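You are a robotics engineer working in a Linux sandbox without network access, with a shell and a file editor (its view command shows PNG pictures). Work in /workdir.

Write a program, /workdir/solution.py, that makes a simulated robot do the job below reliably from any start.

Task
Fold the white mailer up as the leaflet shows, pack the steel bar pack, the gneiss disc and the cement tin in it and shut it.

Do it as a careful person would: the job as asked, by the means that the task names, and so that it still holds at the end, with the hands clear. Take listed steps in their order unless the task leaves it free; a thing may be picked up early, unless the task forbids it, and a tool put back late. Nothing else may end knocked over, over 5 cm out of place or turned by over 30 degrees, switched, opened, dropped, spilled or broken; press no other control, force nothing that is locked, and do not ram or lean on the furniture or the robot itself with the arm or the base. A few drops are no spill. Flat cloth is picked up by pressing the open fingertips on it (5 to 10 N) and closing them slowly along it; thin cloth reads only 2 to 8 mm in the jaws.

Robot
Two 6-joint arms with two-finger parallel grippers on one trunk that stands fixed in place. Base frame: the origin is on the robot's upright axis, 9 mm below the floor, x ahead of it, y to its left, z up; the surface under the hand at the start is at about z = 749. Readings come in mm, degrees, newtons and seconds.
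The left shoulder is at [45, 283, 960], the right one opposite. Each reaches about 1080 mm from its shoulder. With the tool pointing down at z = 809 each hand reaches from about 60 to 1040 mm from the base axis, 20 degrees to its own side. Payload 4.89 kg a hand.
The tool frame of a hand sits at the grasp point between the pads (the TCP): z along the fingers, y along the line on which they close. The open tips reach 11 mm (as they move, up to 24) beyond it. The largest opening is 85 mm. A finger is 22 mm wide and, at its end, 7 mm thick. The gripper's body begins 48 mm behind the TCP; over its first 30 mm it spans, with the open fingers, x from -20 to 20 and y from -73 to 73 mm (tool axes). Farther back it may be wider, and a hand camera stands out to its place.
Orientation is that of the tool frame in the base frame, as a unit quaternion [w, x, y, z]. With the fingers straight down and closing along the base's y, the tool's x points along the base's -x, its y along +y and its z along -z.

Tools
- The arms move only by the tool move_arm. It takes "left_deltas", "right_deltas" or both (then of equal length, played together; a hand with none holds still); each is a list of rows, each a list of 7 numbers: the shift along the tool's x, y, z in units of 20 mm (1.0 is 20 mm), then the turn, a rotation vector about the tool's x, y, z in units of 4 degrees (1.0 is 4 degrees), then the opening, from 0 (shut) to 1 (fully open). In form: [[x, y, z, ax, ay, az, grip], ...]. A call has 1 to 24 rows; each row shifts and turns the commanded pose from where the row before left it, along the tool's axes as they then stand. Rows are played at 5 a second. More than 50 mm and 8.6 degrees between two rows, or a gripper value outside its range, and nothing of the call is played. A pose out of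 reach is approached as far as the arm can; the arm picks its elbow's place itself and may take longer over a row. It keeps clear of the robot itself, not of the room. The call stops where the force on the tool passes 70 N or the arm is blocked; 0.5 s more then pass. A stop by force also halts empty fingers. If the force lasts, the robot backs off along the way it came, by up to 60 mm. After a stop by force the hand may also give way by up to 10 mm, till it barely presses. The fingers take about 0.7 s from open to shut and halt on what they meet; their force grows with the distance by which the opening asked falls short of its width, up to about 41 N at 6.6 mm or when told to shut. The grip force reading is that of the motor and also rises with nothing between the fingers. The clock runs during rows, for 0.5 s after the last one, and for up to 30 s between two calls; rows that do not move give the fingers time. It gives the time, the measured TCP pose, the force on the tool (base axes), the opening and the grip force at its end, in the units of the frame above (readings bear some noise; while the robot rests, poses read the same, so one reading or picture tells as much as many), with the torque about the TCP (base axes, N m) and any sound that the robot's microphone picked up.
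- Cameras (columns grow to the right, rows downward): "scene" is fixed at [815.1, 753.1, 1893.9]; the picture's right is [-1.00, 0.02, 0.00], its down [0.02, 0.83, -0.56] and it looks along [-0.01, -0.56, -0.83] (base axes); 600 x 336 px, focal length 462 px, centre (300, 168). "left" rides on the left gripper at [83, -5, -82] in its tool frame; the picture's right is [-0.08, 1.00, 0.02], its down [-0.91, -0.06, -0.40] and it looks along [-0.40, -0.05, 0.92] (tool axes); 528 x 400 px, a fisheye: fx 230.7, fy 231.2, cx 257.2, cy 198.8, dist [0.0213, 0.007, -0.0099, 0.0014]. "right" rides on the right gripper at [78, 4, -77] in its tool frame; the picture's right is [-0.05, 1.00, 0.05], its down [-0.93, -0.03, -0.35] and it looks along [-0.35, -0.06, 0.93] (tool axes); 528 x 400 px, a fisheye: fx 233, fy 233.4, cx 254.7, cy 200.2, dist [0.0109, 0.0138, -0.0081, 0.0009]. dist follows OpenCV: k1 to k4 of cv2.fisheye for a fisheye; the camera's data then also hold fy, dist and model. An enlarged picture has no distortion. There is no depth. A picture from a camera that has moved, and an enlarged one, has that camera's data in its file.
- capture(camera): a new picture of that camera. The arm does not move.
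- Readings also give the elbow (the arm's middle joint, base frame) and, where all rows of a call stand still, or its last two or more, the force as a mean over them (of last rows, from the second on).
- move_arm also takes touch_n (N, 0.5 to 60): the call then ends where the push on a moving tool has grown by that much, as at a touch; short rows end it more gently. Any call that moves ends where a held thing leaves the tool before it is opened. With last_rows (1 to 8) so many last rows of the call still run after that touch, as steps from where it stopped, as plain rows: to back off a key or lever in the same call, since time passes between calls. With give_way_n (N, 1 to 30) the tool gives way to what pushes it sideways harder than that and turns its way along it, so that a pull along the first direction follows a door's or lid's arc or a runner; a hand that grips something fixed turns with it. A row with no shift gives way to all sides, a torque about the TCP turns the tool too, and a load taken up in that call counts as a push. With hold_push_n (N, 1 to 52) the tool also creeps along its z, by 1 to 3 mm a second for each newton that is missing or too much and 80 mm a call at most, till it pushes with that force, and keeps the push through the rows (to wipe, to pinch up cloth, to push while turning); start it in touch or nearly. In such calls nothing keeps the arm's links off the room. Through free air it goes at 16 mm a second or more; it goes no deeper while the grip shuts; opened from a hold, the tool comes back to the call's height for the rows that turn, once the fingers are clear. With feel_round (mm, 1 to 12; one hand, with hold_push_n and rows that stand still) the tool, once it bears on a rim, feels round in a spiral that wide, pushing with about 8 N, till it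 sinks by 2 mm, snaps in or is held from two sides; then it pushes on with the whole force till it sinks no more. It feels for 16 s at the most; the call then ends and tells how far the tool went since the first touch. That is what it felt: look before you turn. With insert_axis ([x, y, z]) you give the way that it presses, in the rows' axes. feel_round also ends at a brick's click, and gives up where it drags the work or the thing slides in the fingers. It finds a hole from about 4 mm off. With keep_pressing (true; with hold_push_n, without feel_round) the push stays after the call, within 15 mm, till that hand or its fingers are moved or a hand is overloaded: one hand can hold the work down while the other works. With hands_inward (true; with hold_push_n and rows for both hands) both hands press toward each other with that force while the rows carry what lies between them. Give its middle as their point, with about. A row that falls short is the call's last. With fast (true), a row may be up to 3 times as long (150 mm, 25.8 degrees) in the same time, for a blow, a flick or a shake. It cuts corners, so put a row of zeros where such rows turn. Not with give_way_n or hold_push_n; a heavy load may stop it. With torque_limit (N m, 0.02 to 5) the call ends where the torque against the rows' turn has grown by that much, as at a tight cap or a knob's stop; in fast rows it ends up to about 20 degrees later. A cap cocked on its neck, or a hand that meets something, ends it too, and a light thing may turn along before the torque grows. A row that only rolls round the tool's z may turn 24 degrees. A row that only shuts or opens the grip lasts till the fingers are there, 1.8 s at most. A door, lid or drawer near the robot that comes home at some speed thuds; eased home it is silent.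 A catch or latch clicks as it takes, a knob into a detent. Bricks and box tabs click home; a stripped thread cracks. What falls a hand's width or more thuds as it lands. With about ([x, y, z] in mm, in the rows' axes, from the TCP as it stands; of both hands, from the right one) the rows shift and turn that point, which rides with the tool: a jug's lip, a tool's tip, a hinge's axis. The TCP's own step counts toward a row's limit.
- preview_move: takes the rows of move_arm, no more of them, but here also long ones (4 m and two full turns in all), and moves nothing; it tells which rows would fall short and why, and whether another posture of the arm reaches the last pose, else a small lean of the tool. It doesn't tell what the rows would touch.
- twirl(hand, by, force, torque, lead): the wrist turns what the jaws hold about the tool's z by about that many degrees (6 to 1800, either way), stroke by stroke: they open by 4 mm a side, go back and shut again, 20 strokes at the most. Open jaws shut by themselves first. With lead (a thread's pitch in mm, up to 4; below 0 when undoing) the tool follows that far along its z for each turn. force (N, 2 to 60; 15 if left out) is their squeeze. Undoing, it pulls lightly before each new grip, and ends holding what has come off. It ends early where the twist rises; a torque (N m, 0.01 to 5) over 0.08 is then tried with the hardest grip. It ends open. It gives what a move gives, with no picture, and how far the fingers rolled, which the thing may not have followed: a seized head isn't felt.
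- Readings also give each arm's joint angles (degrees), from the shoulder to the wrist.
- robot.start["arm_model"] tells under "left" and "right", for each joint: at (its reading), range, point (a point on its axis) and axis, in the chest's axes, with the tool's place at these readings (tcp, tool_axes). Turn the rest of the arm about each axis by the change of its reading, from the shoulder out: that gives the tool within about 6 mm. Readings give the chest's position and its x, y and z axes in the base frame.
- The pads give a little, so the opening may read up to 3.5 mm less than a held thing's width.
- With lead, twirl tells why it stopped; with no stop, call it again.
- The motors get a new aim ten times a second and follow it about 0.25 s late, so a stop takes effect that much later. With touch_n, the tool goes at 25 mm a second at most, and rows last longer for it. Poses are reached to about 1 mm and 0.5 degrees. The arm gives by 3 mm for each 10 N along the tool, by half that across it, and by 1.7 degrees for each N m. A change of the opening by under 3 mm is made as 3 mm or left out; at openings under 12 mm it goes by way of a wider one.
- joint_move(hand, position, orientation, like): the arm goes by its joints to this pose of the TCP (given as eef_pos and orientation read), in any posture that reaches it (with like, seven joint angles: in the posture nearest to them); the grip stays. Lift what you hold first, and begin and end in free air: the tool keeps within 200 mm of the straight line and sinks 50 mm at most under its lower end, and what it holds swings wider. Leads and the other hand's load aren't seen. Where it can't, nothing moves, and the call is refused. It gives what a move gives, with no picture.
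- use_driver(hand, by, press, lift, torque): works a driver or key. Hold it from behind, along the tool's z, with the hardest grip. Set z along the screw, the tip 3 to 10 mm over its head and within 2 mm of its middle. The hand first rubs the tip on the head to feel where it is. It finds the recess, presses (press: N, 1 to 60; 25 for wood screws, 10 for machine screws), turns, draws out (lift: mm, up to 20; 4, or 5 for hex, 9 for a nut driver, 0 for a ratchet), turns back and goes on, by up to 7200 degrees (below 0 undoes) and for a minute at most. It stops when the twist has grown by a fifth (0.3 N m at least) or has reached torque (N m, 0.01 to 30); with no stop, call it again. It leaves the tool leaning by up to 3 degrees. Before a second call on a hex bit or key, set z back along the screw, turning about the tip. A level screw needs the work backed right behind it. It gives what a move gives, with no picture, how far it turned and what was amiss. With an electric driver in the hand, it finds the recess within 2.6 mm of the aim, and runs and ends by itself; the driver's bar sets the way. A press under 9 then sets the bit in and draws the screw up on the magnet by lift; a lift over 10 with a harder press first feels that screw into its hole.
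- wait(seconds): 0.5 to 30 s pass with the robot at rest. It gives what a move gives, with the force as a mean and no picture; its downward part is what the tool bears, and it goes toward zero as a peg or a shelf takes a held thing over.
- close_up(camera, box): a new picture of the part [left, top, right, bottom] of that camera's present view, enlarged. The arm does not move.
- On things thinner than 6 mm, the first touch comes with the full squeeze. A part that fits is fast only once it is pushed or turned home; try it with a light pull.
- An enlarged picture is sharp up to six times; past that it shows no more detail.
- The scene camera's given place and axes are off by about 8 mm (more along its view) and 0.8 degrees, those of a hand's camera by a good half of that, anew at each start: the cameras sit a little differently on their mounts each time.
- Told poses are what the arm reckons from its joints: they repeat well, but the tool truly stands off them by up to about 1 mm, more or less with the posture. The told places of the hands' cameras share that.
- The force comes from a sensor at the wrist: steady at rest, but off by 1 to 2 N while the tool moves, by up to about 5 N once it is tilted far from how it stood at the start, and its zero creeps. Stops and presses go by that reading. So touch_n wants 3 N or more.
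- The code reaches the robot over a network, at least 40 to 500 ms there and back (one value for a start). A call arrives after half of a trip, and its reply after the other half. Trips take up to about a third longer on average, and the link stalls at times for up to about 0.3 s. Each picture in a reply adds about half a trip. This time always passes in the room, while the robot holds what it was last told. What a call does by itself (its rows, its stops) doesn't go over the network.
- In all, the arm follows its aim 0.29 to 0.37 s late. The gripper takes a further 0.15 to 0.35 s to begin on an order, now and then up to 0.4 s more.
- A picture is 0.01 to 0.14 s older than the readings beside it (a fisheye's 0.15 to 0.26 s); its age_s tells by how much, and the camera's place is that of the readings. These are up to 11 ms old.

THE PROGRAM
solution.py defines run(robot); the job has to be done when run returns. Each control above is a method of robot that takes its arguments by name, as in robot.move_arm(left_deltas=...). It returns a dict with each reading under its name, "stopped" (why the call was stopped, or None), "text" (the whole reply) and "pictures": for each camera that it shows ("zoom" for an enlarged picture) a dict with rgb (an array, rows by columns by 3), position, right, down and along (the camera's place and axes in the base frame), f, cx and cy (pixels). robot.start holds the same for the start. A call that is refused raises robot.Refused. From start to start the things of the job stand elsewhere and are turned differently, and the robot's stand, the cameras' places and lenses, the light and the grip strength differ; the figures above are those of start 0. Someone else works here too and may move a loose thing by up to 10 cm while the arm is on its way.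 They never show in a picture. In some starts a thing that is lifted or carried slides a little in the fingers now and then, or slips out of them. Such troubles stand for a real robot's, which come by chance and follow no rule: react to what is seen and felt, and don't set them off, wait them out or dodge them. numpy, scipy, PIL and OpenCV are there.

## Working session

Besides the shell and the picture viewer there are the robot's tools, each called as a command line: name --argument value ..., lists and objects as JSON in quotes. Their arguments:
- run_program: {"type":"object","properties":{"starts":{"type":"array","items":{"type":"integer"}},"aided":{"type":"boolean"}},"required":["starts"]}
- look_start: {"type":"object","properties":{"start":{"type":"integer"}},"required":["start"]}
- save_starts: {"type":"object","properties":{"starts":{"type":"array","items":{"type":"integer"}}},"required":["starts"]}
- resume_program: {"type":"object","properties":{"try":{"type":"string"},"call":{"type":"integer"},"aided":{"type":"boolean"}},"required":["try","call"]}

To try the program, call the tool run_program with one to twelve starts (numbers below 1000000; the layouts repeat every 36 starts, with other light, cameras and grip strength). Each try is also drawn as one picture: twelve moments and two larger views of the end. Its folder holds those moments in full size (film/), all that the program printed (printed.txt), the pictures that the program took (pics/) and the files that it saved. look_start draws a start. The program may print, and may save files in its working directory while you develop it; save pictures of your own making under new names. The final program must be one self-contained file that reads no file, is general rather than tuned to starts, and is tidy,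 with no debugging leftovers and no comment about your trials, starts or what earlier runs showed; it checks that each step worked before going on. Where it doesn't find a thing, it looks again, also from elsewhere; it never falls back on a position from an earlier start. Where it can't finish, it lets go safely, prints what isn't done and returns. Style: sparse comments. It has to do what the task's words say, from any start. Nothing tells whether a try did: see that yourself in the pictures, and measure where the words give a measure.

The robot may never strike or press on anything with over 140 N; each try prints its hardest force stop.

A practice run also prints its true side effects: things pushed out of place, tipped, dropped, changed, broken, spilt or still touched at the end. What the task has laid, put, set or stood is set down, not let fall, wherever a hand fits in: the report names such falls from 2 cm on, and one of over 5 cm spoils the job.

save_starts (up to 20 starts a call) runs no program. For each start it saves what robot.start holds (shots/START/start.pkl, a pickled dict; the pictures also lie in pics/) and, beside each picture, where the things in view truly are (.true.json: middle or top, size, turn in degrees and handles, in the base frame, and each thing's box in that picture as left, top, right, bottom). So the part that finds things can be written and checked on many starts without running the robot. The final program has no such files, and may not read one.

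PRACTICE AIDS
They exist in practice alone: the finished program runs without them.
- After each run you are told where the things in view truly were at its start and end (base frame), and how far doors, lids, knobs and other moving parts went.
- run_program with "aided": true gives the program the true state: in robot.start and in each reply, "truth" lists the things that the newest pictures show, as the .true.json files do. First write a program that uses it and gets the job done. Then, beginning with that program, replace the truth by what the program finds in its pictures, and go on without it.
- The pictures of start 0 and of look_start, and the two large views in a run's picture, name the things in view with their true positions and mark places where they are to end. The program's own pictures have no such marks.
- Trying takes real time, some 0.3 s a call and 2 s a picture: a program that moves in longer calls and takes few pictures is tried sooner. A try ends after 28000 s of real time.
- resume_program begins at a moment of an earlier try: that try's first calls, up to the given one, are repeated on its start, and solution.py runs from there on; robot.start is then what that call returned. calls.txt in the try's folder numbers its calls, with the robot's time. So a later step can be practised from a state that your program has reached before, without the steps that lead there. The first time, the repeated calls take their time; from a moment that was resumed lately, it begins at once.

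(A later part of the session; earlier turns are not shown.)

```bash
cd /workdir && cat src/40_job.py src/45_carry.py
```

```text
# ---------------------------------------------------------------- the job

OVERHANG_Y = -80.0
PACKING_LEAN = 15
STRADDLE = 70
LOOKOUTS = [{-1: ((-600, 170), -90), 1: ((-200, 300), -90)},
            {-1: ((-760, 130), -20), 1: ((-360, 170), -10)},
            {-1: ((-520, 130), -160), 1: ((-280, 250), 50)}]


class Job:
    def __init__(self, robot):
        self.robot, self.arms = robot, Arms(robot)
        self.mounts = {side: np.zeros(6) for side in HAND}
        self.box = self.table = self.station = self.shift = None
        self.things = {}
        self.flat = True

    def at(self, *args, **kwargs):
        return self.box @ hand_pose(*args, **kwargs)

    def local(self, point):
        return apply(np.linalg.inv(self.box), point)

    def go(self, side, *path, **options):
        return self.arms.move({side: list(path)}, **options)

    def nudged(self, side, *shift):
        return self.arms.shifted(side, self.box[:3, :3] @ vec(*shift))

    def aside(self, side):
        return self.at((side * 220, -70, 170), (side * 15, 0))

    def view(self, reading, side):
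        return View(reading["pictures"][HAND[side]], side, self.mounts[side], self.arms.pose(side), self.arms.width(side))

    def look(self, *sides):
        self.arms.wait(0.5)
        return [self.view(self.robot.capture(camera=HAND[side]), side) for side in sides or HAND]

    # ------------------------------------------------------------ looking round

    def lookout(self, side, number=0, shift=(0, 0)):
        spot, camera = LOOKOUTS[number][side]
        tip, home = apply(self.table.frame, (*np.add(spot, shift), 290)), vec(500, -side * 200, self.box[2, 3] + 290)
        camera += bearing(self.table.frame[:3, 0])
        return first_in_reach(side, (pose for point in np.linspace(tip, home, 8) for pose in leanings(side, point, camera)))

    def look_round(self, shift=(0, 0)):
        views = []
        for number in reversed(range(len(LOOKOUTS))):
            self.arms.move({side: [self.lookout(side, number, shift)] for side in HAND}, opening=0)
            views += self.look()
        return views

    def find_blank(self, views, around, reach):
        outline = outline_of(PANELS)
        blank = search_outline(views, outline, around, reach, range(0, 360, 4))
        return blank if max(settle([view], blank, outline, (20, 8, 4))[1] for view in views) > 0.5 else None

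    def survey(self):
        """Finds the blank, the table and the things, feels the table's height and calibrates the cameras."""
        views, around = [self.view(self.robot.start, side) for side in HAND], flat_frame(680, 200, 745, 0)
        for x in (600, 700, None):
            self.box = self.find_blank(views, around, 450)
            if self.box is not None:
                break
            if x is None:
                raise Failed("the flat mailer was not found")
            self.arms.move({side: [hand_pose((x, 100 - side * 200, 1050), (-15, 0), 180)] for side in HAND}, opening=0)
            views = self.look()
        self.box = calibrate(views, self.box, 8)
        self.table = Table(views, self.box)
        views += self.look_round()
        self.map_table(views, 8)
        self.box[2, 3] = self.feel_table()
        self.map_table(views, 0.3)
        self.choose_places()

    def map_table(self, views, height_spread):
        self.box = calibrate(views, self.box, height_spread)
        self.table = Table(views, self.box)
        self.table.refine_edge(views, self.box)
        self.things = {}
        for name in TINTS:
            self.seek(name, views)

    def others(self, name):
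        return [thing for thing in self.things.values() if thing.name != name]

    def seek(self, name, views):
        """Finds a thing anywhere on the table, from more places if these views do not show it."""
        for shift in ((-70, 60), (90, -50), None):
            thing = find_thing(name, views, self.table.cells[:135], self.others(name), self.box if self.flat else None)
            if thing:
                self.things[name] = thing
                return thing
            if shift:
                views = self.look_round(shift)
        raise Failed(f"the {name} was not found")

    def feel_table(self):
        cells = grid(self.table.frame, (-300, -59), (60, 400), 20).reshape(-1, 3)
        room = np.minimum.reduce([off_blank(self.box, cells)] + [np.linalg.norm(cells - t.middle, axis=1) - 40 for t in self.things.values()])
        spot = cells[np.argmax(np.minimum(room, 90) - np.linalg.norm(self.table.local(cells) - (-200, 150, 0), axis=1) / 10)]
        self.go(1, first_in_reach(1, leanings(1, spot + 30 * Z)))
        if not self.go(1, self.arms.shifted(1, -55 * Z), speed=12, touch_n=5):
            raise Failed("the table was not felt where it was seen")
        height = self.arms.tip(1)[2]
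        self.go(1, self.lookout(1))
        return height

    # ------------------------------------------------------------ making room and placing the blank

    def choose_places(self):
        """Picks near places for the two stages of the work where the arms have good room."""
        stations = np.arange(-800, -149, 5.0)
        room = blank_room(np.array([self.table.frame @ frame((u, -OVERHANG_Y, 0)) for u in stations]))
        way = abs(stations - self.table.local(apply(self.box, BLANK_MIDDLE))[0])
        self.station = stations[np.argmax(np.minimum(ndimage.minimum_filter1d(room, 9), 15) - way / 500)]
        shifts = np.array([flat_frame(x, y + SIDE_X * sin(yaw), 0, yaw) for x in np.arange(-100, min(101, -170 - self.station), 10)
                           for y in range(0, 121, 10) for yaw in range(0, 26, 5)])
        way = np.linalg.norm(shifts[:, :3, 3], axis=1) + 100 * shifts[:, 1, 0]
        self.shift = shifts[np.argmax(np.minimum(tray_room(self.work_place() @ shifts), 15) - way / 50)]

    def work_place(self):
        """On the table's edge, which the front wall overhangs."""
        return self.table.frame @ frame((self.station, -OVERHANG_Y, 0))

    def tray_place(self):
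        return self.work_place() @ self.shift

    def hand_for(self, room, preferred):
        return max(HAND, key=lambda side: min(room(side, self.work_place()), 12) + (side == preferred))

    def clearance(self, points):
        """How far the points are from where the mailer and the hands will pass."""
        x, y, _ = np.moveaxis(apply(np.linalg.inv(self.tray_place()), points), -1, 0)
        around_tray = np.maximum(abs(x) - 180, y - 240)
        if not self.flat:
            return around_tray
        zones, goal = [around_tray, np.maximum(abs(x) - 300, y - 100)], self.work_place()
        x, y, _ = np.moveaxis(apply(np.linalg.inv(goal), points) * (self.hand_for(back_room, 1), 1, 1), -1, 0)
        zones += [np.maximum(abs(x) - 280, y - 170), np.maximum(abs(x - 60) - 240, y - np.where(x > 60, 390, 340))]
        return np.minimum.reduce(zones + [off_blank(blank, points) - min(2 * i, 25) for i, blank in enumerate(route_between(self.box, goal))])

    def free_spots(self, thing):
        """Where a thing may wait, the nearest places first."""
        cells, room = self.table.cells[::4, ::4].reshape(-1, 3), self.table.room[::4, ::4].ravel()
        u, v, _ = self.table.local(cells).T
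        free = (room > 85) & (u < -55) & (u > 55 - self.table.length) & (v > 55) & (self.clearance(cells) > 50)
        for other in self.others(thing.name):
            free &= np.linalg.norm(cells - other.middle, axis=1) > 105
        return cells[free][np.argsort(np.linalg.norm(cells[free] - thing.middle, axis=1))]

    def make_room(self):
        for _ in range(8):
            in_the_way = [thing for thing in self.things.values() if self.clearance(thing.middle) < thing.width / 2 + 8]
            if not in_the_way:
                return
            self.park(max(in_the_way, key=lambda thing: self.table.local(thing.middle)[1]).name)
        raise Failed("the things could not be moved out of the blank's way")

    def find_box(self, views, panels):
        """Brings the box frame up to date from those panels that lie flat. Returns how far it has moved."""
        outline, before = outline_of(panels), self.box
        self.box, agreed = settle(views, before, outline)
        if agreed < 0.75:
            found = settle(views, search_outline(views, outline, before, 150, range(-45, 46, 3), 4.0), outline)
            self.box, agreed = max((self.box, agreed), found, key=lambda fit: fit[1])
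        log("   box agreed", round(agreed, 2))
        if agreed < 0.5:
            raise Failed("the mailer was lost from sight")
        corners = lifted([(-150, 0), (150, 0)], 0)
        return np.linalg.norm(apply(self.box, corners) - apply(before, corners), axis=1).max()

    def slide(self, nooks, route):
        """Sets the shut fingers down in nooks of the blank's outline and takes it along the route."""
        arms = self.arms

        def seats(blanks, gap, height):
            return {s: [frame((height + level[s]) * Z) @ seat(s, blank, nooks[s], gap) for blank in blanks] for s in nooks}
        level = dict.fromkeys(nooks, 0)
        above = seats(route[:1], 7, 8)
        arms.move({s: [path[0] @ frame(-110 * Z)] for s, path in above.items()}, opening=0)
        if self.find_box(self.look(), PANELS) > 3:
            return
        arms.move(above)
        arms.move(seats(route[:1], 7, -2), speed=15, rest=2)
        level = {s: arms.pose(s)[2, 3] - above[s][0][2, 3] + 8 for s in nooks}
        self.trace("down")
        if max(level.values()) < 2.2:
            # Unless they bear on the table, the fingertips climb onto the card.
            paths, s = seats(route, 1, -2.5), min(nooks)
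            arms.move(paths, speed=25, touch_n=25)
            self.box = route[np.argmin([np.linalg.norm((pose - arms.pose(s))[:3, 3]) for pose in paths[s]])]
            self.trace("slid")
            arms.move(seats([self.box], 4, 3), speed=25)
        arms.move({s: [arms.aim[s] @ frame(-130 * Z)] for s in nooks})
        self.find_box(self.look(), PANELS)

    def study_blank(self):
        """Looks at the blank and the table's edge from close by, and calibrates the cameras on it anew."""
        views = []
        for x, y, lean, camera in ((150, 130, -16, 35), (170, 50, -6, -90)):
            poses = {s: [self.at((s * x, y, 170), (s * 3, lean), 90 - s * (90 - camera + (40 if s < 0 < camera else 0)))] for s in HAND}
            self.arms.move(poses, opening=0)
            views += self.look()
        self.find_box(views[2:], PANELS)
        self.box = calibrate(views, self.box, 0.1)
        self.table.refine_edge(views, self.box)

    def place_blank(self):
        def placed(tolerance):
            off = np.linalg.inv(self.work_place()) @ self.box
            return max(abs(off[0, 3]) / 3, abs(off[1, 3]), abs(bearing(off[:3, 0])) * 2) < tolerance
        for _ in range(14):
            if placed(15):
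                for name in TINTS:
                    if not self.ready_for_packing(self.things[name], self.things[name].place):
                        self.park(name)
                self.study_blank()
                self.trace("studied")
                if placed(6):
                    return
            self.make_room()
            route = route_between(self.box, self.work_place())
            nooks, count = choose_cage(route)
            log("   cage", nooks, count, len(route))
            self.slide(*((nooks, route[:count]) if count > min(3, len(route) - 1) else choose_push(self.box, self.work_place())))
        raise Failed("the blank could not be brought to the table's edge")

    # ------------------------------------------------------------ carrying things

    def grasp_merit(self, side, thing, place, camera, lean, later=False):
        """Above 0 where the arm reaches this grasp of the thing at that place and the fingers have room."""
        pose = place @ thing.grasp(camera, lean)
        room = joint_room(side, np.array([pose, pose @ frame(-100 * Z), frame(30 * Z) @ pose])).min()
        reach = thing.span(camera) / 2 + 16
        fingers = apply(pose, [(0, -reach, 15), (0, reach, 15)])
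        gaps = [np.linalg.norm(fingers - other.middle, axis=1).min() - other.length / 2 - 12 for other in self.others(thing.name)]
        merit = min(room, 20, 300 - side * place[1, 3], *gaps)
        if later or not self.flat:
            merit = min(merit, off_tray(np.linalg.inv(self.tray_place() if self.flat else self.box) @ pose) - 4)
        elif merit > 0 and off_blank(self.box, fingers).min() < 14:
            merit /= 4
        return merit / (1 + abs(lean) / 30 + abs(lean_and_roll(pose)[2]) / 120 + (thing.span(camera) - thing.width) / 10)

    def side_of(self, point):
        return 1 if apply(np.linalg.inv(self.tray_place()), point)[0] > 0 else -1

    def grasps(self, thing, sides, leans):
        """The hand, the camera's bearing and the lean of each possible grasp, the best first."""
        cameras = range(0, 360, 15) if thing.name != PACK else range(0, 360, 90 if thing.length < 75 and len(leans) > 1 else 180)
        options = [(side == self.side_of(thing.middle), self.grasp_merit(side, thing, thing.place, camera, lean), side, camera, lean)
                   for side in sides for camera in cameras for lean in leans]
        return [option[2:] for option in sorted(options, reverse=True) if option[1] > 0]

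    def parking_options(self, thing):
        spots = self.free_spots(thing)
        for leans in ((0, 15, -15), (24, -28), (-40, -40)):
            for hand in (self.side_of(thing.middle), -self.side_of(thing.middle)):
                near = spots[np.linalg.norm(spots[:, :2] - (60, -420 * hand), axis=1) < 800 + 5 * abs(leans[1])][:50]
                for side, camera, lean in self.grasps(thing, [hand], leans)[:10]:
                    roll = lean_and_roll(thing.place @ thing.grasp(camera, lean))[2]
                    for spot, spin in itertools.product(near, (0, 25, -25, 50, -50, 75, -75)):
                        place = flat_frame(*spot, bearing(thing.place[:3, 0]) + spin)
                        if abs(roll + spin) < 175 and self.grasp_merit(side, thing, place, camera, lean) > 0:
                            yield side, camera, lean, place

    def ready_for_packing(self, thing, place):
        cameras = range(0, 360, 180 if thing.name == PACK else 45)
        return max(self.grasp_merit(self.side_of(place[:3, 3]), thing, place, camera, PACKING_LEAN, True) for camera in cameras) > 3

    def parking_plan(self, thing):
        """A hand, a grasp and a free place; if there is one, a place from which the thing can be taken for packing."""
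        first = None
        for option in itertools.islice(self.parking_options(thing), 400):
            if self.ready_for_packing(thing, option[-1]):
                return option
            first = first or option
        if first is None:
            raise Failed(f"there is no way to move the {thing.name} aside")
        return first

    def way_to(self, side, goal):
        """A path that keeps the hand and its camera clear of the upright lid."""
        ends = (self.arms.aim[side], goal)
        x, y, _ = self.local([pose[:3, 3] for pose in ends]).T
        if self.flat or y.max() < 0 or (y.min() > 170 and abs(x[1] - x[0]) < 60):
            return [goal]
        shifts = np.c_[side * np.maximum(265 - side * x, 0), np.minimum(200 - y, 0)] @ self.box[:3, :2].T
        return [frame(shift) @ pose for shift, pose in zip(shifts, ends)] + [goal]

    def pick(self, name, side, camera, lean):
        """Looks at the thing from close by and lifts it. Gives False if it has moved or was missed."""
        arms, expected = self.arms, self.things[name]
        grasp = expected.place @ expected.grasp(camera, lean)
        arms.move({side: self.way_to(side, grasp @ frame(-100 * Z)), -side: self.way_to(-side, self.resting(-side))}, opening=FULL_OPENING)
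        cells = grid(frame(expected.middle), (-180, 181), (-180, 181), 3.0)
        thing = find_thing(name, self.look(side), cells, self.others(name), self.box if self.flat else None)
        if thing is None:
            self.withdraw()
            self.seek(name, self.look())
            return False
        spin = wrap(2 * (bearing(thing.place[:3, 0]) - bearing(expected.place[:3, 0]))) / 2 * (name == PACK)
        thing.place = flat_frame(*thing.middle, bearing(expected.place[:3, 0]) + spin)
        self.things[name] = thing
        self.trace_thing(thing)
        if np.linalg.norm(thing.middle - expected.middle) > 15 or abs(spin) > 12:
            return False
        grasp, span = thing.place @ thing.grasp(camera, lean), thing.span(camera)
        if self.flat and off_blank(self.box, thing.middle) < span / 2 + 25:
            grasp = frame(1.5 * Z) @ grasp
        self.go(side, grasp @ frame(-28 * Z), opening=min(FULL_OPENING, span + 18), speed=120)
        if not self.go(side, grasp, touch_n=12) and abs(arms.grip(side, 0) - span) < 9:
            setattr(thing, "length" if camera % 180 == 90 and name == PACK else "width", arms.width(side) + 0.5)
            arms.carrying = True
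            self.go(side, arms.shifted(side, 30 * Z), speed=100)
            return True
        arms.grip(side, FULL_OPENING)
        self.go(side, grasp @ frame(-100 * Z))
        return False

    def set_down(self, side, pose, room):
        arms = self.arms
        self.go(side, frame(8 * Z) @ pose, speed=100)
        if arms.width(side) < 30:
            raise Slipped("it slipped from the fingers")
        self.go(side, frame(-4 * Z) @ pose, speed=12, touch_n=8)
        self.trace("set down")
        arms.carrying = False
        arms.grip(side, min(FULL_OPENING, arms.width(side) + room))

    def recover(self, name, side):
        """Finds a thing again that has slipped from the fingers."""
        arms = self.arms
        arms.carrying = False
        below = vec(*arms.tip(side)[:2], self.box[2, 3])
        self.go(side, arms.aim[side] @ frame(-80 * Z))
        arms.grip(side, FULL_OPENING)
        cells = grid(frame(below), (-200, 201), (-200, 201), 3.0)
        self.things[name] = find_thing(name, self.look(side), cells, self.others(name), self.box if self.flat else None)
        if self.things[name] is None:
            del self.things[name]
            self.withdraw()
            self.seek(name, self.look())

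    def resting(self, side):
        return hand_pose((420, -side * 580, self.box[2, 3] + 250), camera=180) if self.flat else self.aside(side)

    def withdraw(self):
        self.arms.move({side: self.way_to(side, self.lookout(side) if self.flat else self.aside(side)) for side in HAND})

    def park(self, name):
        side, camera, lean, place = self.parking_plan(self.things[name])
        log("   park", name, side, camera, lean, self.table.local(place[:3, 3]))
        try:
            if self.pick(name, side, camera, lean):
                pose = place @ self.things[name].grasp(camera, lean)
                self.go(side, *self.way_to(side, frame(30 * Z) @ pose))
                self.set_down(side, pose, 18)
                self.things[name].place = place
                self.go(side, pose @ frame(-100 * Z))
        except Slipped:
            self.recover(name, side)
```

```bash
cd /workdir && cat src/50_fold.py src/60_pack.py src/70_lid.py src/80_run.py
```

```text
    # ------------------------------------------------------------ folding the tray

    def raise_back(self, side):
        """Tips the blank over the table's edge to get a finger under the lid, then bends the back wall over."""
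        arms = self.arms

        def finger(*args):
            return self.box @ mirrored(side, hand_pose(*args))

        def push(*args):
            return self.box @ back_pose(side, *args)

        def presser(y, z):
            return self.at((0, y, z), opening=FULL_OPENING, corner=(-11, 0))
        self.go(-side, presser(-110, 90), presser(-110, 15), opening=FULL_OPENING)
        self.go(side, finger((140, 280, 110), (30, 10), 10), finger((110, 285, 24), (42, 20), 25), opening=0)
        self.go(-side, presser(-110, -8), speed=25)
        self.trace("tipped")
        self.go(side, finger((68, 264, 24), (42, 20), 25), speed=100)
        self.go(-side, presser(-108, 30), self.box @ floor_pose(-36, 40), self.box @ floor_pose(-36, 6), speed=70)
        arms.press(-side, 35)
        self.trace("pressed")
        self.go(side, *[push(a, 203 - a / 6, 68, (42, 20), 30 - a / 4) for a in range(20, 100, 10)],
                push(105, 170, 50, (30, 25), 7), push(114, 110, 25, (15, 25), 7), push(114, 52, 5, (5, 25), 7),
                push(128, 52, 0, (0, 18), 6), push(142, 50, 0, (0, 10), 3), push(152, 48, 0, (0, 5), 3), speed=130)
        arms.wait(7)
        self.trace("held")
        self.go(side, push(120, 52, 0, (0, 25), 7), finger((10, 100, 70), (5, 32), 0), finger((90, 160, 110), (15, 22), 0),
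                finger((240, 150, 170), (15, 10), -45), self.aside(side))
        self.trace("back done")
        arms.let_up(-side)
        self.go(-side, self.nudged(-side, 0, -20, 50), self.aside(-side))

    def raise_front(self, side):
        arms = self.arms
        hold = dict(lean=(-side * 22, 0), corner=(0, side * PAD))

        def push(angle, r=50):
            return self.box @ front_pose(side, angle, r)
        arms.move({-side: [self.at((-side * 70, 0, 110), **hold), self.at((-side * 35, 14, 30), **hold), self.at((-side * 35, 14, 6), **hold)],
                   side: [frame(80 * Z) @ push(0, 76), frame(15 * Z) @ push(0, 76), push(-2, 68)]}, opening=0)
        arms.press(-side, 35)
        self.go(side, *[push(a, 61) for a in range(0, 70, 10)], *map(push, np.linspace(75, 150, 8)), speed=90)
        self.trace("pushed")
        arms.wait(6)
        self.trace("held",1)
        self.go(side, push(110, 52), push(75, 62), self.at((side * 60, -130, 110), (0, -15), outward(side)), self.aside(side))
        self.trace("front done")

    def hold_floor(self, side):
        hold = dict(lean=(side * 25, 0), corner=(0, -side * PAD))
        self.go(side, self.at((side * 75, -5, 110), **hold), self.at((side * 35, 0, 25), **hold), self.at((side * 35, 0, 6), **hold), opening=0)
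        self.arms.press(side, 30)

    def fold_ear(self, side, end):
        """Sweeps the front (end -1) or back (end 1) ear well past square, so that it springs back to nearly square."""
        def sweep(angle, r=42):
            return self.box @ ear_pose(side, end, angle, r)
        self.go(side, frame(70 * Z) @ sweep(0, 105), sweep(-28, 88), opening=0)
        self.go(side, sweep(-35, 50), sweep(0, 47), *map(sweep, np.linspace(18, 163, 9)), speed=90)
        self.trace("ear")
        self.arms.wait(3)
        self.go(side, sweep(110), sweep(75), frame(25 * Z) @ sweep(55, 65), self.at((side * 190, 0, 110), (side * 25, 0)))
        self.trace("ear done")

    def pinch_front(self, side):
        """Takes the front wall between the fingers, upright, and returns the hand's pose in the box frame."""
        def pinch(y, z):
            return hand_pose((side * 50, y, z), (side * 25, 0), 90 - 90 * side)
        self.go(side, self.box @ pinch(-70, 110), self.box @ pinch(-68, 41), opening=45)
        self.go(side, self.box @ pinch(-66, 41), opening=16, rest=2)
        self.go(side, self.box @ pinch(-HALF_DEPTH, 41), opening=0, rest=2)
        return pinch(-HALF_DEPTH, 41)

    def roll_side(self, side):
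        arms, s = self.arms, side
        outer = ("outer", s)
        held = self.pinch_front(-s)
        self.trace("pinched")
        self.box = self.tray_place()
        self.go(-s, self.box @ held, speed=100)
        self.trace("shifted")
        self.go(-s, self.box @ frame((34 if s < 0 else 20) * Z, turn(Y, -s * 5)) @ held, speed=80)
        self.trace("lifted")

        def push(angle, r):
            return self.box @ side_pose(s, angle, r)
        self.go(s, self.at((s * 262, 0, 110), (s * 15, 0)), push(14, 150), push(15, 131), opening=0)
        self.trace("under")
        self.go(-s, self.box @ held, speed=80)
        self.trace("lowered")
        self.go(s, *[push(a, 130) for a in range(20, 81, 10)], speed=120)
        self.trace("raised")
        wide = 52

        def finger(x, z, lean=0):
            return self.at((s * x, 0, z), (-s * lean, -3), opening=wide, corner=(0, s * wide / 2))

        def rolled(angle):
            r, lean = (np.interp(angle, (90, 155), ends) for ends in ((41, 52), (0, 10)))
            point = outside(("inner", s), {outer: 90, ("top", s): angle / 2, ("inner", s): angle / 2}, s * (INNER_X + r), 0)
            return finger(s * point[0], point[2], lean)
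        arms.grip(s, wide)
        self.go(s, finger(112, 112), finger(88, 108), finger(68, 92), rolled(90), speed=70)
        self.trace("level")
        if s < 0:
            arms.grip(1, 40)
            self.go(1, self.nudged(1, 30, 0, 70), self.at((90, -30, 250), (25, 0), 0), frame(45 * Z) @ self.box @ prop_pose(85),
                    frame(60 * Z) @ self.box @ prop_pose(60), self.box @ prop_pose(60))
            self.go(1, *[self.box @ prop_pose(a) for a in (68, 76, 84, 91)], opening=0, speed=80)
            self.trace("upright")
        self.go(s, *map(rolled, (105, 120, 135, 148)), speed=60)
        self.trace("rolled")
        self.go(s, self.at((s * 95, 0, 18), (-s * 10, -3), opening=30), opening=34, rest=2)
        self.trace("near")
        self.latch(s)

    def latch(self, side):
        """Squeezes the doubled wall and rocks the hand inward, which drags the inner wall's tabs down into their slots."""
        arms, upright = self.arms, self.at((side * 100, 0, 20), (0, -3), opening=10)
        arms.heard = ""
        for _ in range(3):
            arms.grip(side, 0)
            self.go(side, upright, speed=5)
            self.trace("righted")
            for lean in (8, 11, 14, 17, 20):
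                if arms.heard.count("click") < 2:
                    pad_top = self.at((side * 104, 0, 58), (-side * lean, -3), opening=10, corner=(0, -side * (5 + 18 * sin(lean))))
                    self.go(side, pad_top @ frame(37 * Z), speed=10)
                    self.trace("lean")
            arms.grip(side, arms.width(side) + 5)
            self.go(side, upright, speed=20)
            self.trace("eased")
            if arms.heard.count("click") >= 2:
                break
        arms.grip(side, 60)
        self.go(side, self.at((side * 100, 0, 85), (0, -3)))
        arms.grip(side, 0)
        self.go(side, self.at((side * 99, 0, 56), (0, -3)), speed=50)
        self.trace("tamp")
        self.go(side, self.at((side * 100, 0, 100), (0, -3)), self.aside(side))

    # ------------------------------------------------------------ packing

    def berth(self, thing):
        """Where in the tray a thing goes, clear of the wings, the flap and the fingers that bring the next."""
        half = thing.width / 2
        if thing.name == PACK:
            return vec(half - 81, 4)
        if thing.name == DISC:
            return vec(83 - half, half - 52)
        (x, y), apart = self.local(self.things[DISC].middle)[:2], self.things[DISC].width / 2 + half + 3
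        return vec(min(x - np.sqrt(max(apart ** 2 - (26 - y) ** 2, 0)), 28), 26)

    def shove(self, side, thing, goal):
        """Pushes a thing along the tray's floor with the shut fingers."""
        start = self.local(thing.middle)[:2]
        way = unit(goal - start)

        def pusher(middle, gap, z):
            x, y = middle - way * (thing.width / 2 + 13 + gap)
            lean = (np.interp(x, (-20, 70), (18, -16)) * (side > 0), -PACKING_LEAN)
            return self.at((x, y, z), lean, wrap(2 * bearing(way)) / 2 - 90)
        self.go(side, pusher(start, 4, 32), opening=0, rest=3)
        self.go(side, pusher(start, 4, 9), pusher(goal, 0, 9), speed=50)
        self.trace("pushed")
        self.go(side, pusher(goal, 6, 9), pusher(goal, 6, 40))
        thing.place = self.box @ flat_frame(*goal, CARD, -90)

    def put_in(self, name, side, camera):
        if not self.pick(name, side, camera, PACKING_LEAN):
            return False
        thing = self.things[name]
        berth = self.berth(thing)
        x, y = {PACK: (side * 27, 4), DISC: (27, -14), TIN: berth}[name]

        def over(x, y, z):
            return self.box @ flat_frame(x, y, z, -90) @ thing.grasp(0, PACKING_LEAN)
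        self.go(side, *self.way_to(side, over(side * 250, -10, 30)), over(side * 175, -10, 78), over(x, -10, 78), over(x, y, 55))
        self.set_down(side, over(x, y, CARD), 8)
        thing.place = self.box @ flat_frame(x, y, CARD, -90)
        self.go(side, over(x, y, 30), speed=100)
        if name != TIN:
            self.shove(side, thing, berth)
        self.go(side, self.at((side * 30, -10, 100), (0, -PACKING_LEAN)))
        self.go(side, self.at((side * 30, 0, 130), (0, -5)), opening=FULL_OPENING, rest=3)
        self.look(side, tag='packed')
        self.go(side, self.aside(side))
        self.trace_thing(thing)
        return True

    def pack(self, name):
        for _ in range(8):
            options = self.grasps(self.things[name], [self.side_of(self.things[name].middle)], [PACKING_LEAN])
            if not options:
                self.park(name)
                continue
            side, camera, _ = options[0]
            try:
                if self.put_in(name, side, camera):
                    return
            except Slipped:
                self.recover(name, side)
        raise Failed(f"the {name} could not be packed")

    # ------------------------------------------------------------ the lid

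    def above(self, side):
        return self.at((side * 200, -10, 260), (side * 20, -5), outward(side))

    def pinch_flap(self, side):
        pinch = self.box @ flap_pose(side, 0)
        self.go(side, self.above(side), pinch @ frame(-55 * Z), pinch, opening=45)
        self.go(side, pinch, opening=16, rest=2)
        self.arms.grip(side, 0)
        self.trace("flap held")

    def leave_flap(self, side):
        self.arms.grip(side, 40)
        self.go(side, self.arms.aim[side] @ frame(-55 * Z), self.above(side))

    def fold_wing(self, side):
        def sweep(angle, r=42):
            return self.box @ wing_pose(side, angle, r)
        self.go(side, frame(60 * Z) @ sweep(20, 110), sweep(-14, 85), sweep(-22), opening=0)
        self.go(side, *map(sweep, np.linspace(-10, 174, 12)), speed=90)
        self.trace("wing")
        self.arms.wait(6)
        self.go(side, sweep(140), sweep(100), sweep(70, 55), sweep(50, 110))
        self.trace("wing done", 1)

    def fold_flap(self, side):
        self.go(side, *[self.box @ flap_pose(side, a) for a in np.linspace(10, 88, 8)])
        self.trace("flap")
        self.arms.wait(4)
        self.go(side, *[self.box @ flap_pose(side, a) for a in (75, 62, 50)])
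        self.leave_flap(side)
        self.trace("flap done", 1)

    def rim_pose(self, side, z):
        return self.at((side * 105, 0, 66 + z), (side * 20, 0), outward(side), corner=(-4, 0))

    def hold_rim(self, side):
        self.go(side, self.box @ frame(side * 60 * X) @ np.linalg.inv(self.box) @ self.rim_pose(side, 40), self.rim_pose(side, 12), self.rim_pose(side, 3), opening=0)
        self.arms.press(side, 20)
        self.trace("rim held")

    def lid_pose(self, side, angle, gap=0):
        point = outside("lid", {"back": 90, "lid": angle}, side * 15, LID_Y + 100) + gap * vec(0, cos(angle), sin(angle))
        return self.at(point, (side * 10, np.interp(angle, (0, 40), (12, 0))), outward(side), corner=(0, side * np.interp(angle, (20, 60), (12, PAD))))

    def tuck_pose(self, side, lid, flap, r):
        """One open finger on the flap, r from its crease, and the other on the lid."""
        angles = {"back": 90, "lid": lid, "flap": flap}
        behind = np.sqrt(STRADDLE ** 2 - (r * sin(flap)) ** 2) - r * cos(flap) - CARD
        front = outside("flap", angles, side * 15, FLAP_Y + r)
        rear = outside("lid", angles, side * 15, FLAP_Y - behind)
        return self.at(front, (0, -bearing((rear - front)[1:])), outward(side), STRADDLE, (0, side * STRADDLE / 2))

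    def shut_lid(self, side):
        arms = self.arms
        self.go(side, self.at((side * 190, 100, 215), (side * 10, 5), outward(side)), frame(25 * Z) @ self.lid_pose(side, 0, 25), self.lid_pose(side, 0, 10), opening=0)
        self.trace("behind")
        self.go(side, *[self.lid_pose(side, a) for a in (10, 25)], speed=80)
        self.trace("lid 25", 1)
        self.go(side, *[self.lid_pose(side, a) for a in (35, 45, 55)], touch_n=8)
        self.trace("lid 55")
        self.go(side, *[self.lid_pose(side, a) for a in (65, 75, 84)], speed=80)
        self.trace("lid 84")
        arms.wait(4)
        self.go(side, *[self.lid_pose(side, a) for a in (70, 55, 40)], frame(35 * Z) @ self.lid_pose(side, 40))
        self.trace("sprung", 1)

    def tuck_flap(self, side):
        arms = self.arms

        def rear_finger(y, z):
            return self.at((side * 15, y, z), (0, 0), outward(side), STRADDLE, (0, -side * STRADDLE / 2))
        arms.grip(side, STRADDLE)
        start = self.tuck_pose(side, 47, 50, 49)
        self.go(side, frame(35 * Z) @ start, start, speed=100)
        self.trace("straddle")
        for state in ((51, 73, 45), (52, 95, 42), (53, 116, 41), (62, 116, 40), (68, 111, 39)):
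            self.go(side, self.tuck_pose(side, *state), speed=40)
            self.trace("tuck %d %d" % state[:2])
        self.go(side, rear_finger(0, 74), speed=40)
        self.trace("over")
        self.go(side, rear_finger(-35, 69), speed=40)
        self.trace("near")
        self.go(side, rear_finger(-40, 54), speed=10, touch_n=7)
        self.trace("home")
        arms.wait(5)
        self.go(side, self.nudged(side, 0, 0, 60))
        self.trace("free")

    # ------------------------------------------------------------ the whole job

    def fold_tray(self):
        arms = self.arms
        self.flat = False
        self.raise_back(self.hand_for(back_room, 1))
        self.look(tag='back')
        first = self.hand_for(front_room, -1)
        self.raise_front(first)
        self.look(tag='front')
        for side in (first, -first):
            if side != first:
                self.hold_floor(first)
            for end in (-1, 1):
                self.fold_ear(side, end)
            self.go(side, self.aside(side))
            self.look(tag='ears held')
            arms.let_up(-side)
            self.go(-side, self.nudged(-side, -side * 30, 0, 70), self.aside(-side))
            self.find_box(self.look(tag='ears'), [(name, s) for name in ('outer', 'top', 'inner') for s in HAND])
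        self.save_state('ears')
        self.roll_side(-1)
        self.go(1, self.box @ prop_pose(80), frame(45 * Z) @ self.box @ prop_pose(80), self.above(1), self.aside(1))
        self.find_box(self.look(tag='left'), [(name, 1) for name in ('outer', 'top', 'inner')])
        self.save_state('left')
        self.roll_side(1)
        arms.grip(-1, 40)
        self.go(-1, self.nudged(-1, -30, 0, 70), self.aside(-1))
        self.look(tag='tray')
        self.trace('tray', 1)

    def close(self):
        self.pinch_flap(-1)
        self.fold_wing(1)
        self.go(1, self.above(1))
        self.look(tag='wing r')
        self.leave_flap(-1)
        self.pinch_flap(1)
        self.fold_wing(-1)
        self.go(-1, self.above(-1))
        self.look(tag='wing l')
        self.hold_rim(-1)
        self.fold_flap(1)
        self.look(tag='flap')
        self.shut_lid(1)
        self.look(tag='sprung')
        self.tuck_flap(1)
        self.arms.let_up(-1)
        self.withdraw()
        self.look(tag='shut')
        self.trace('end', 1)
```

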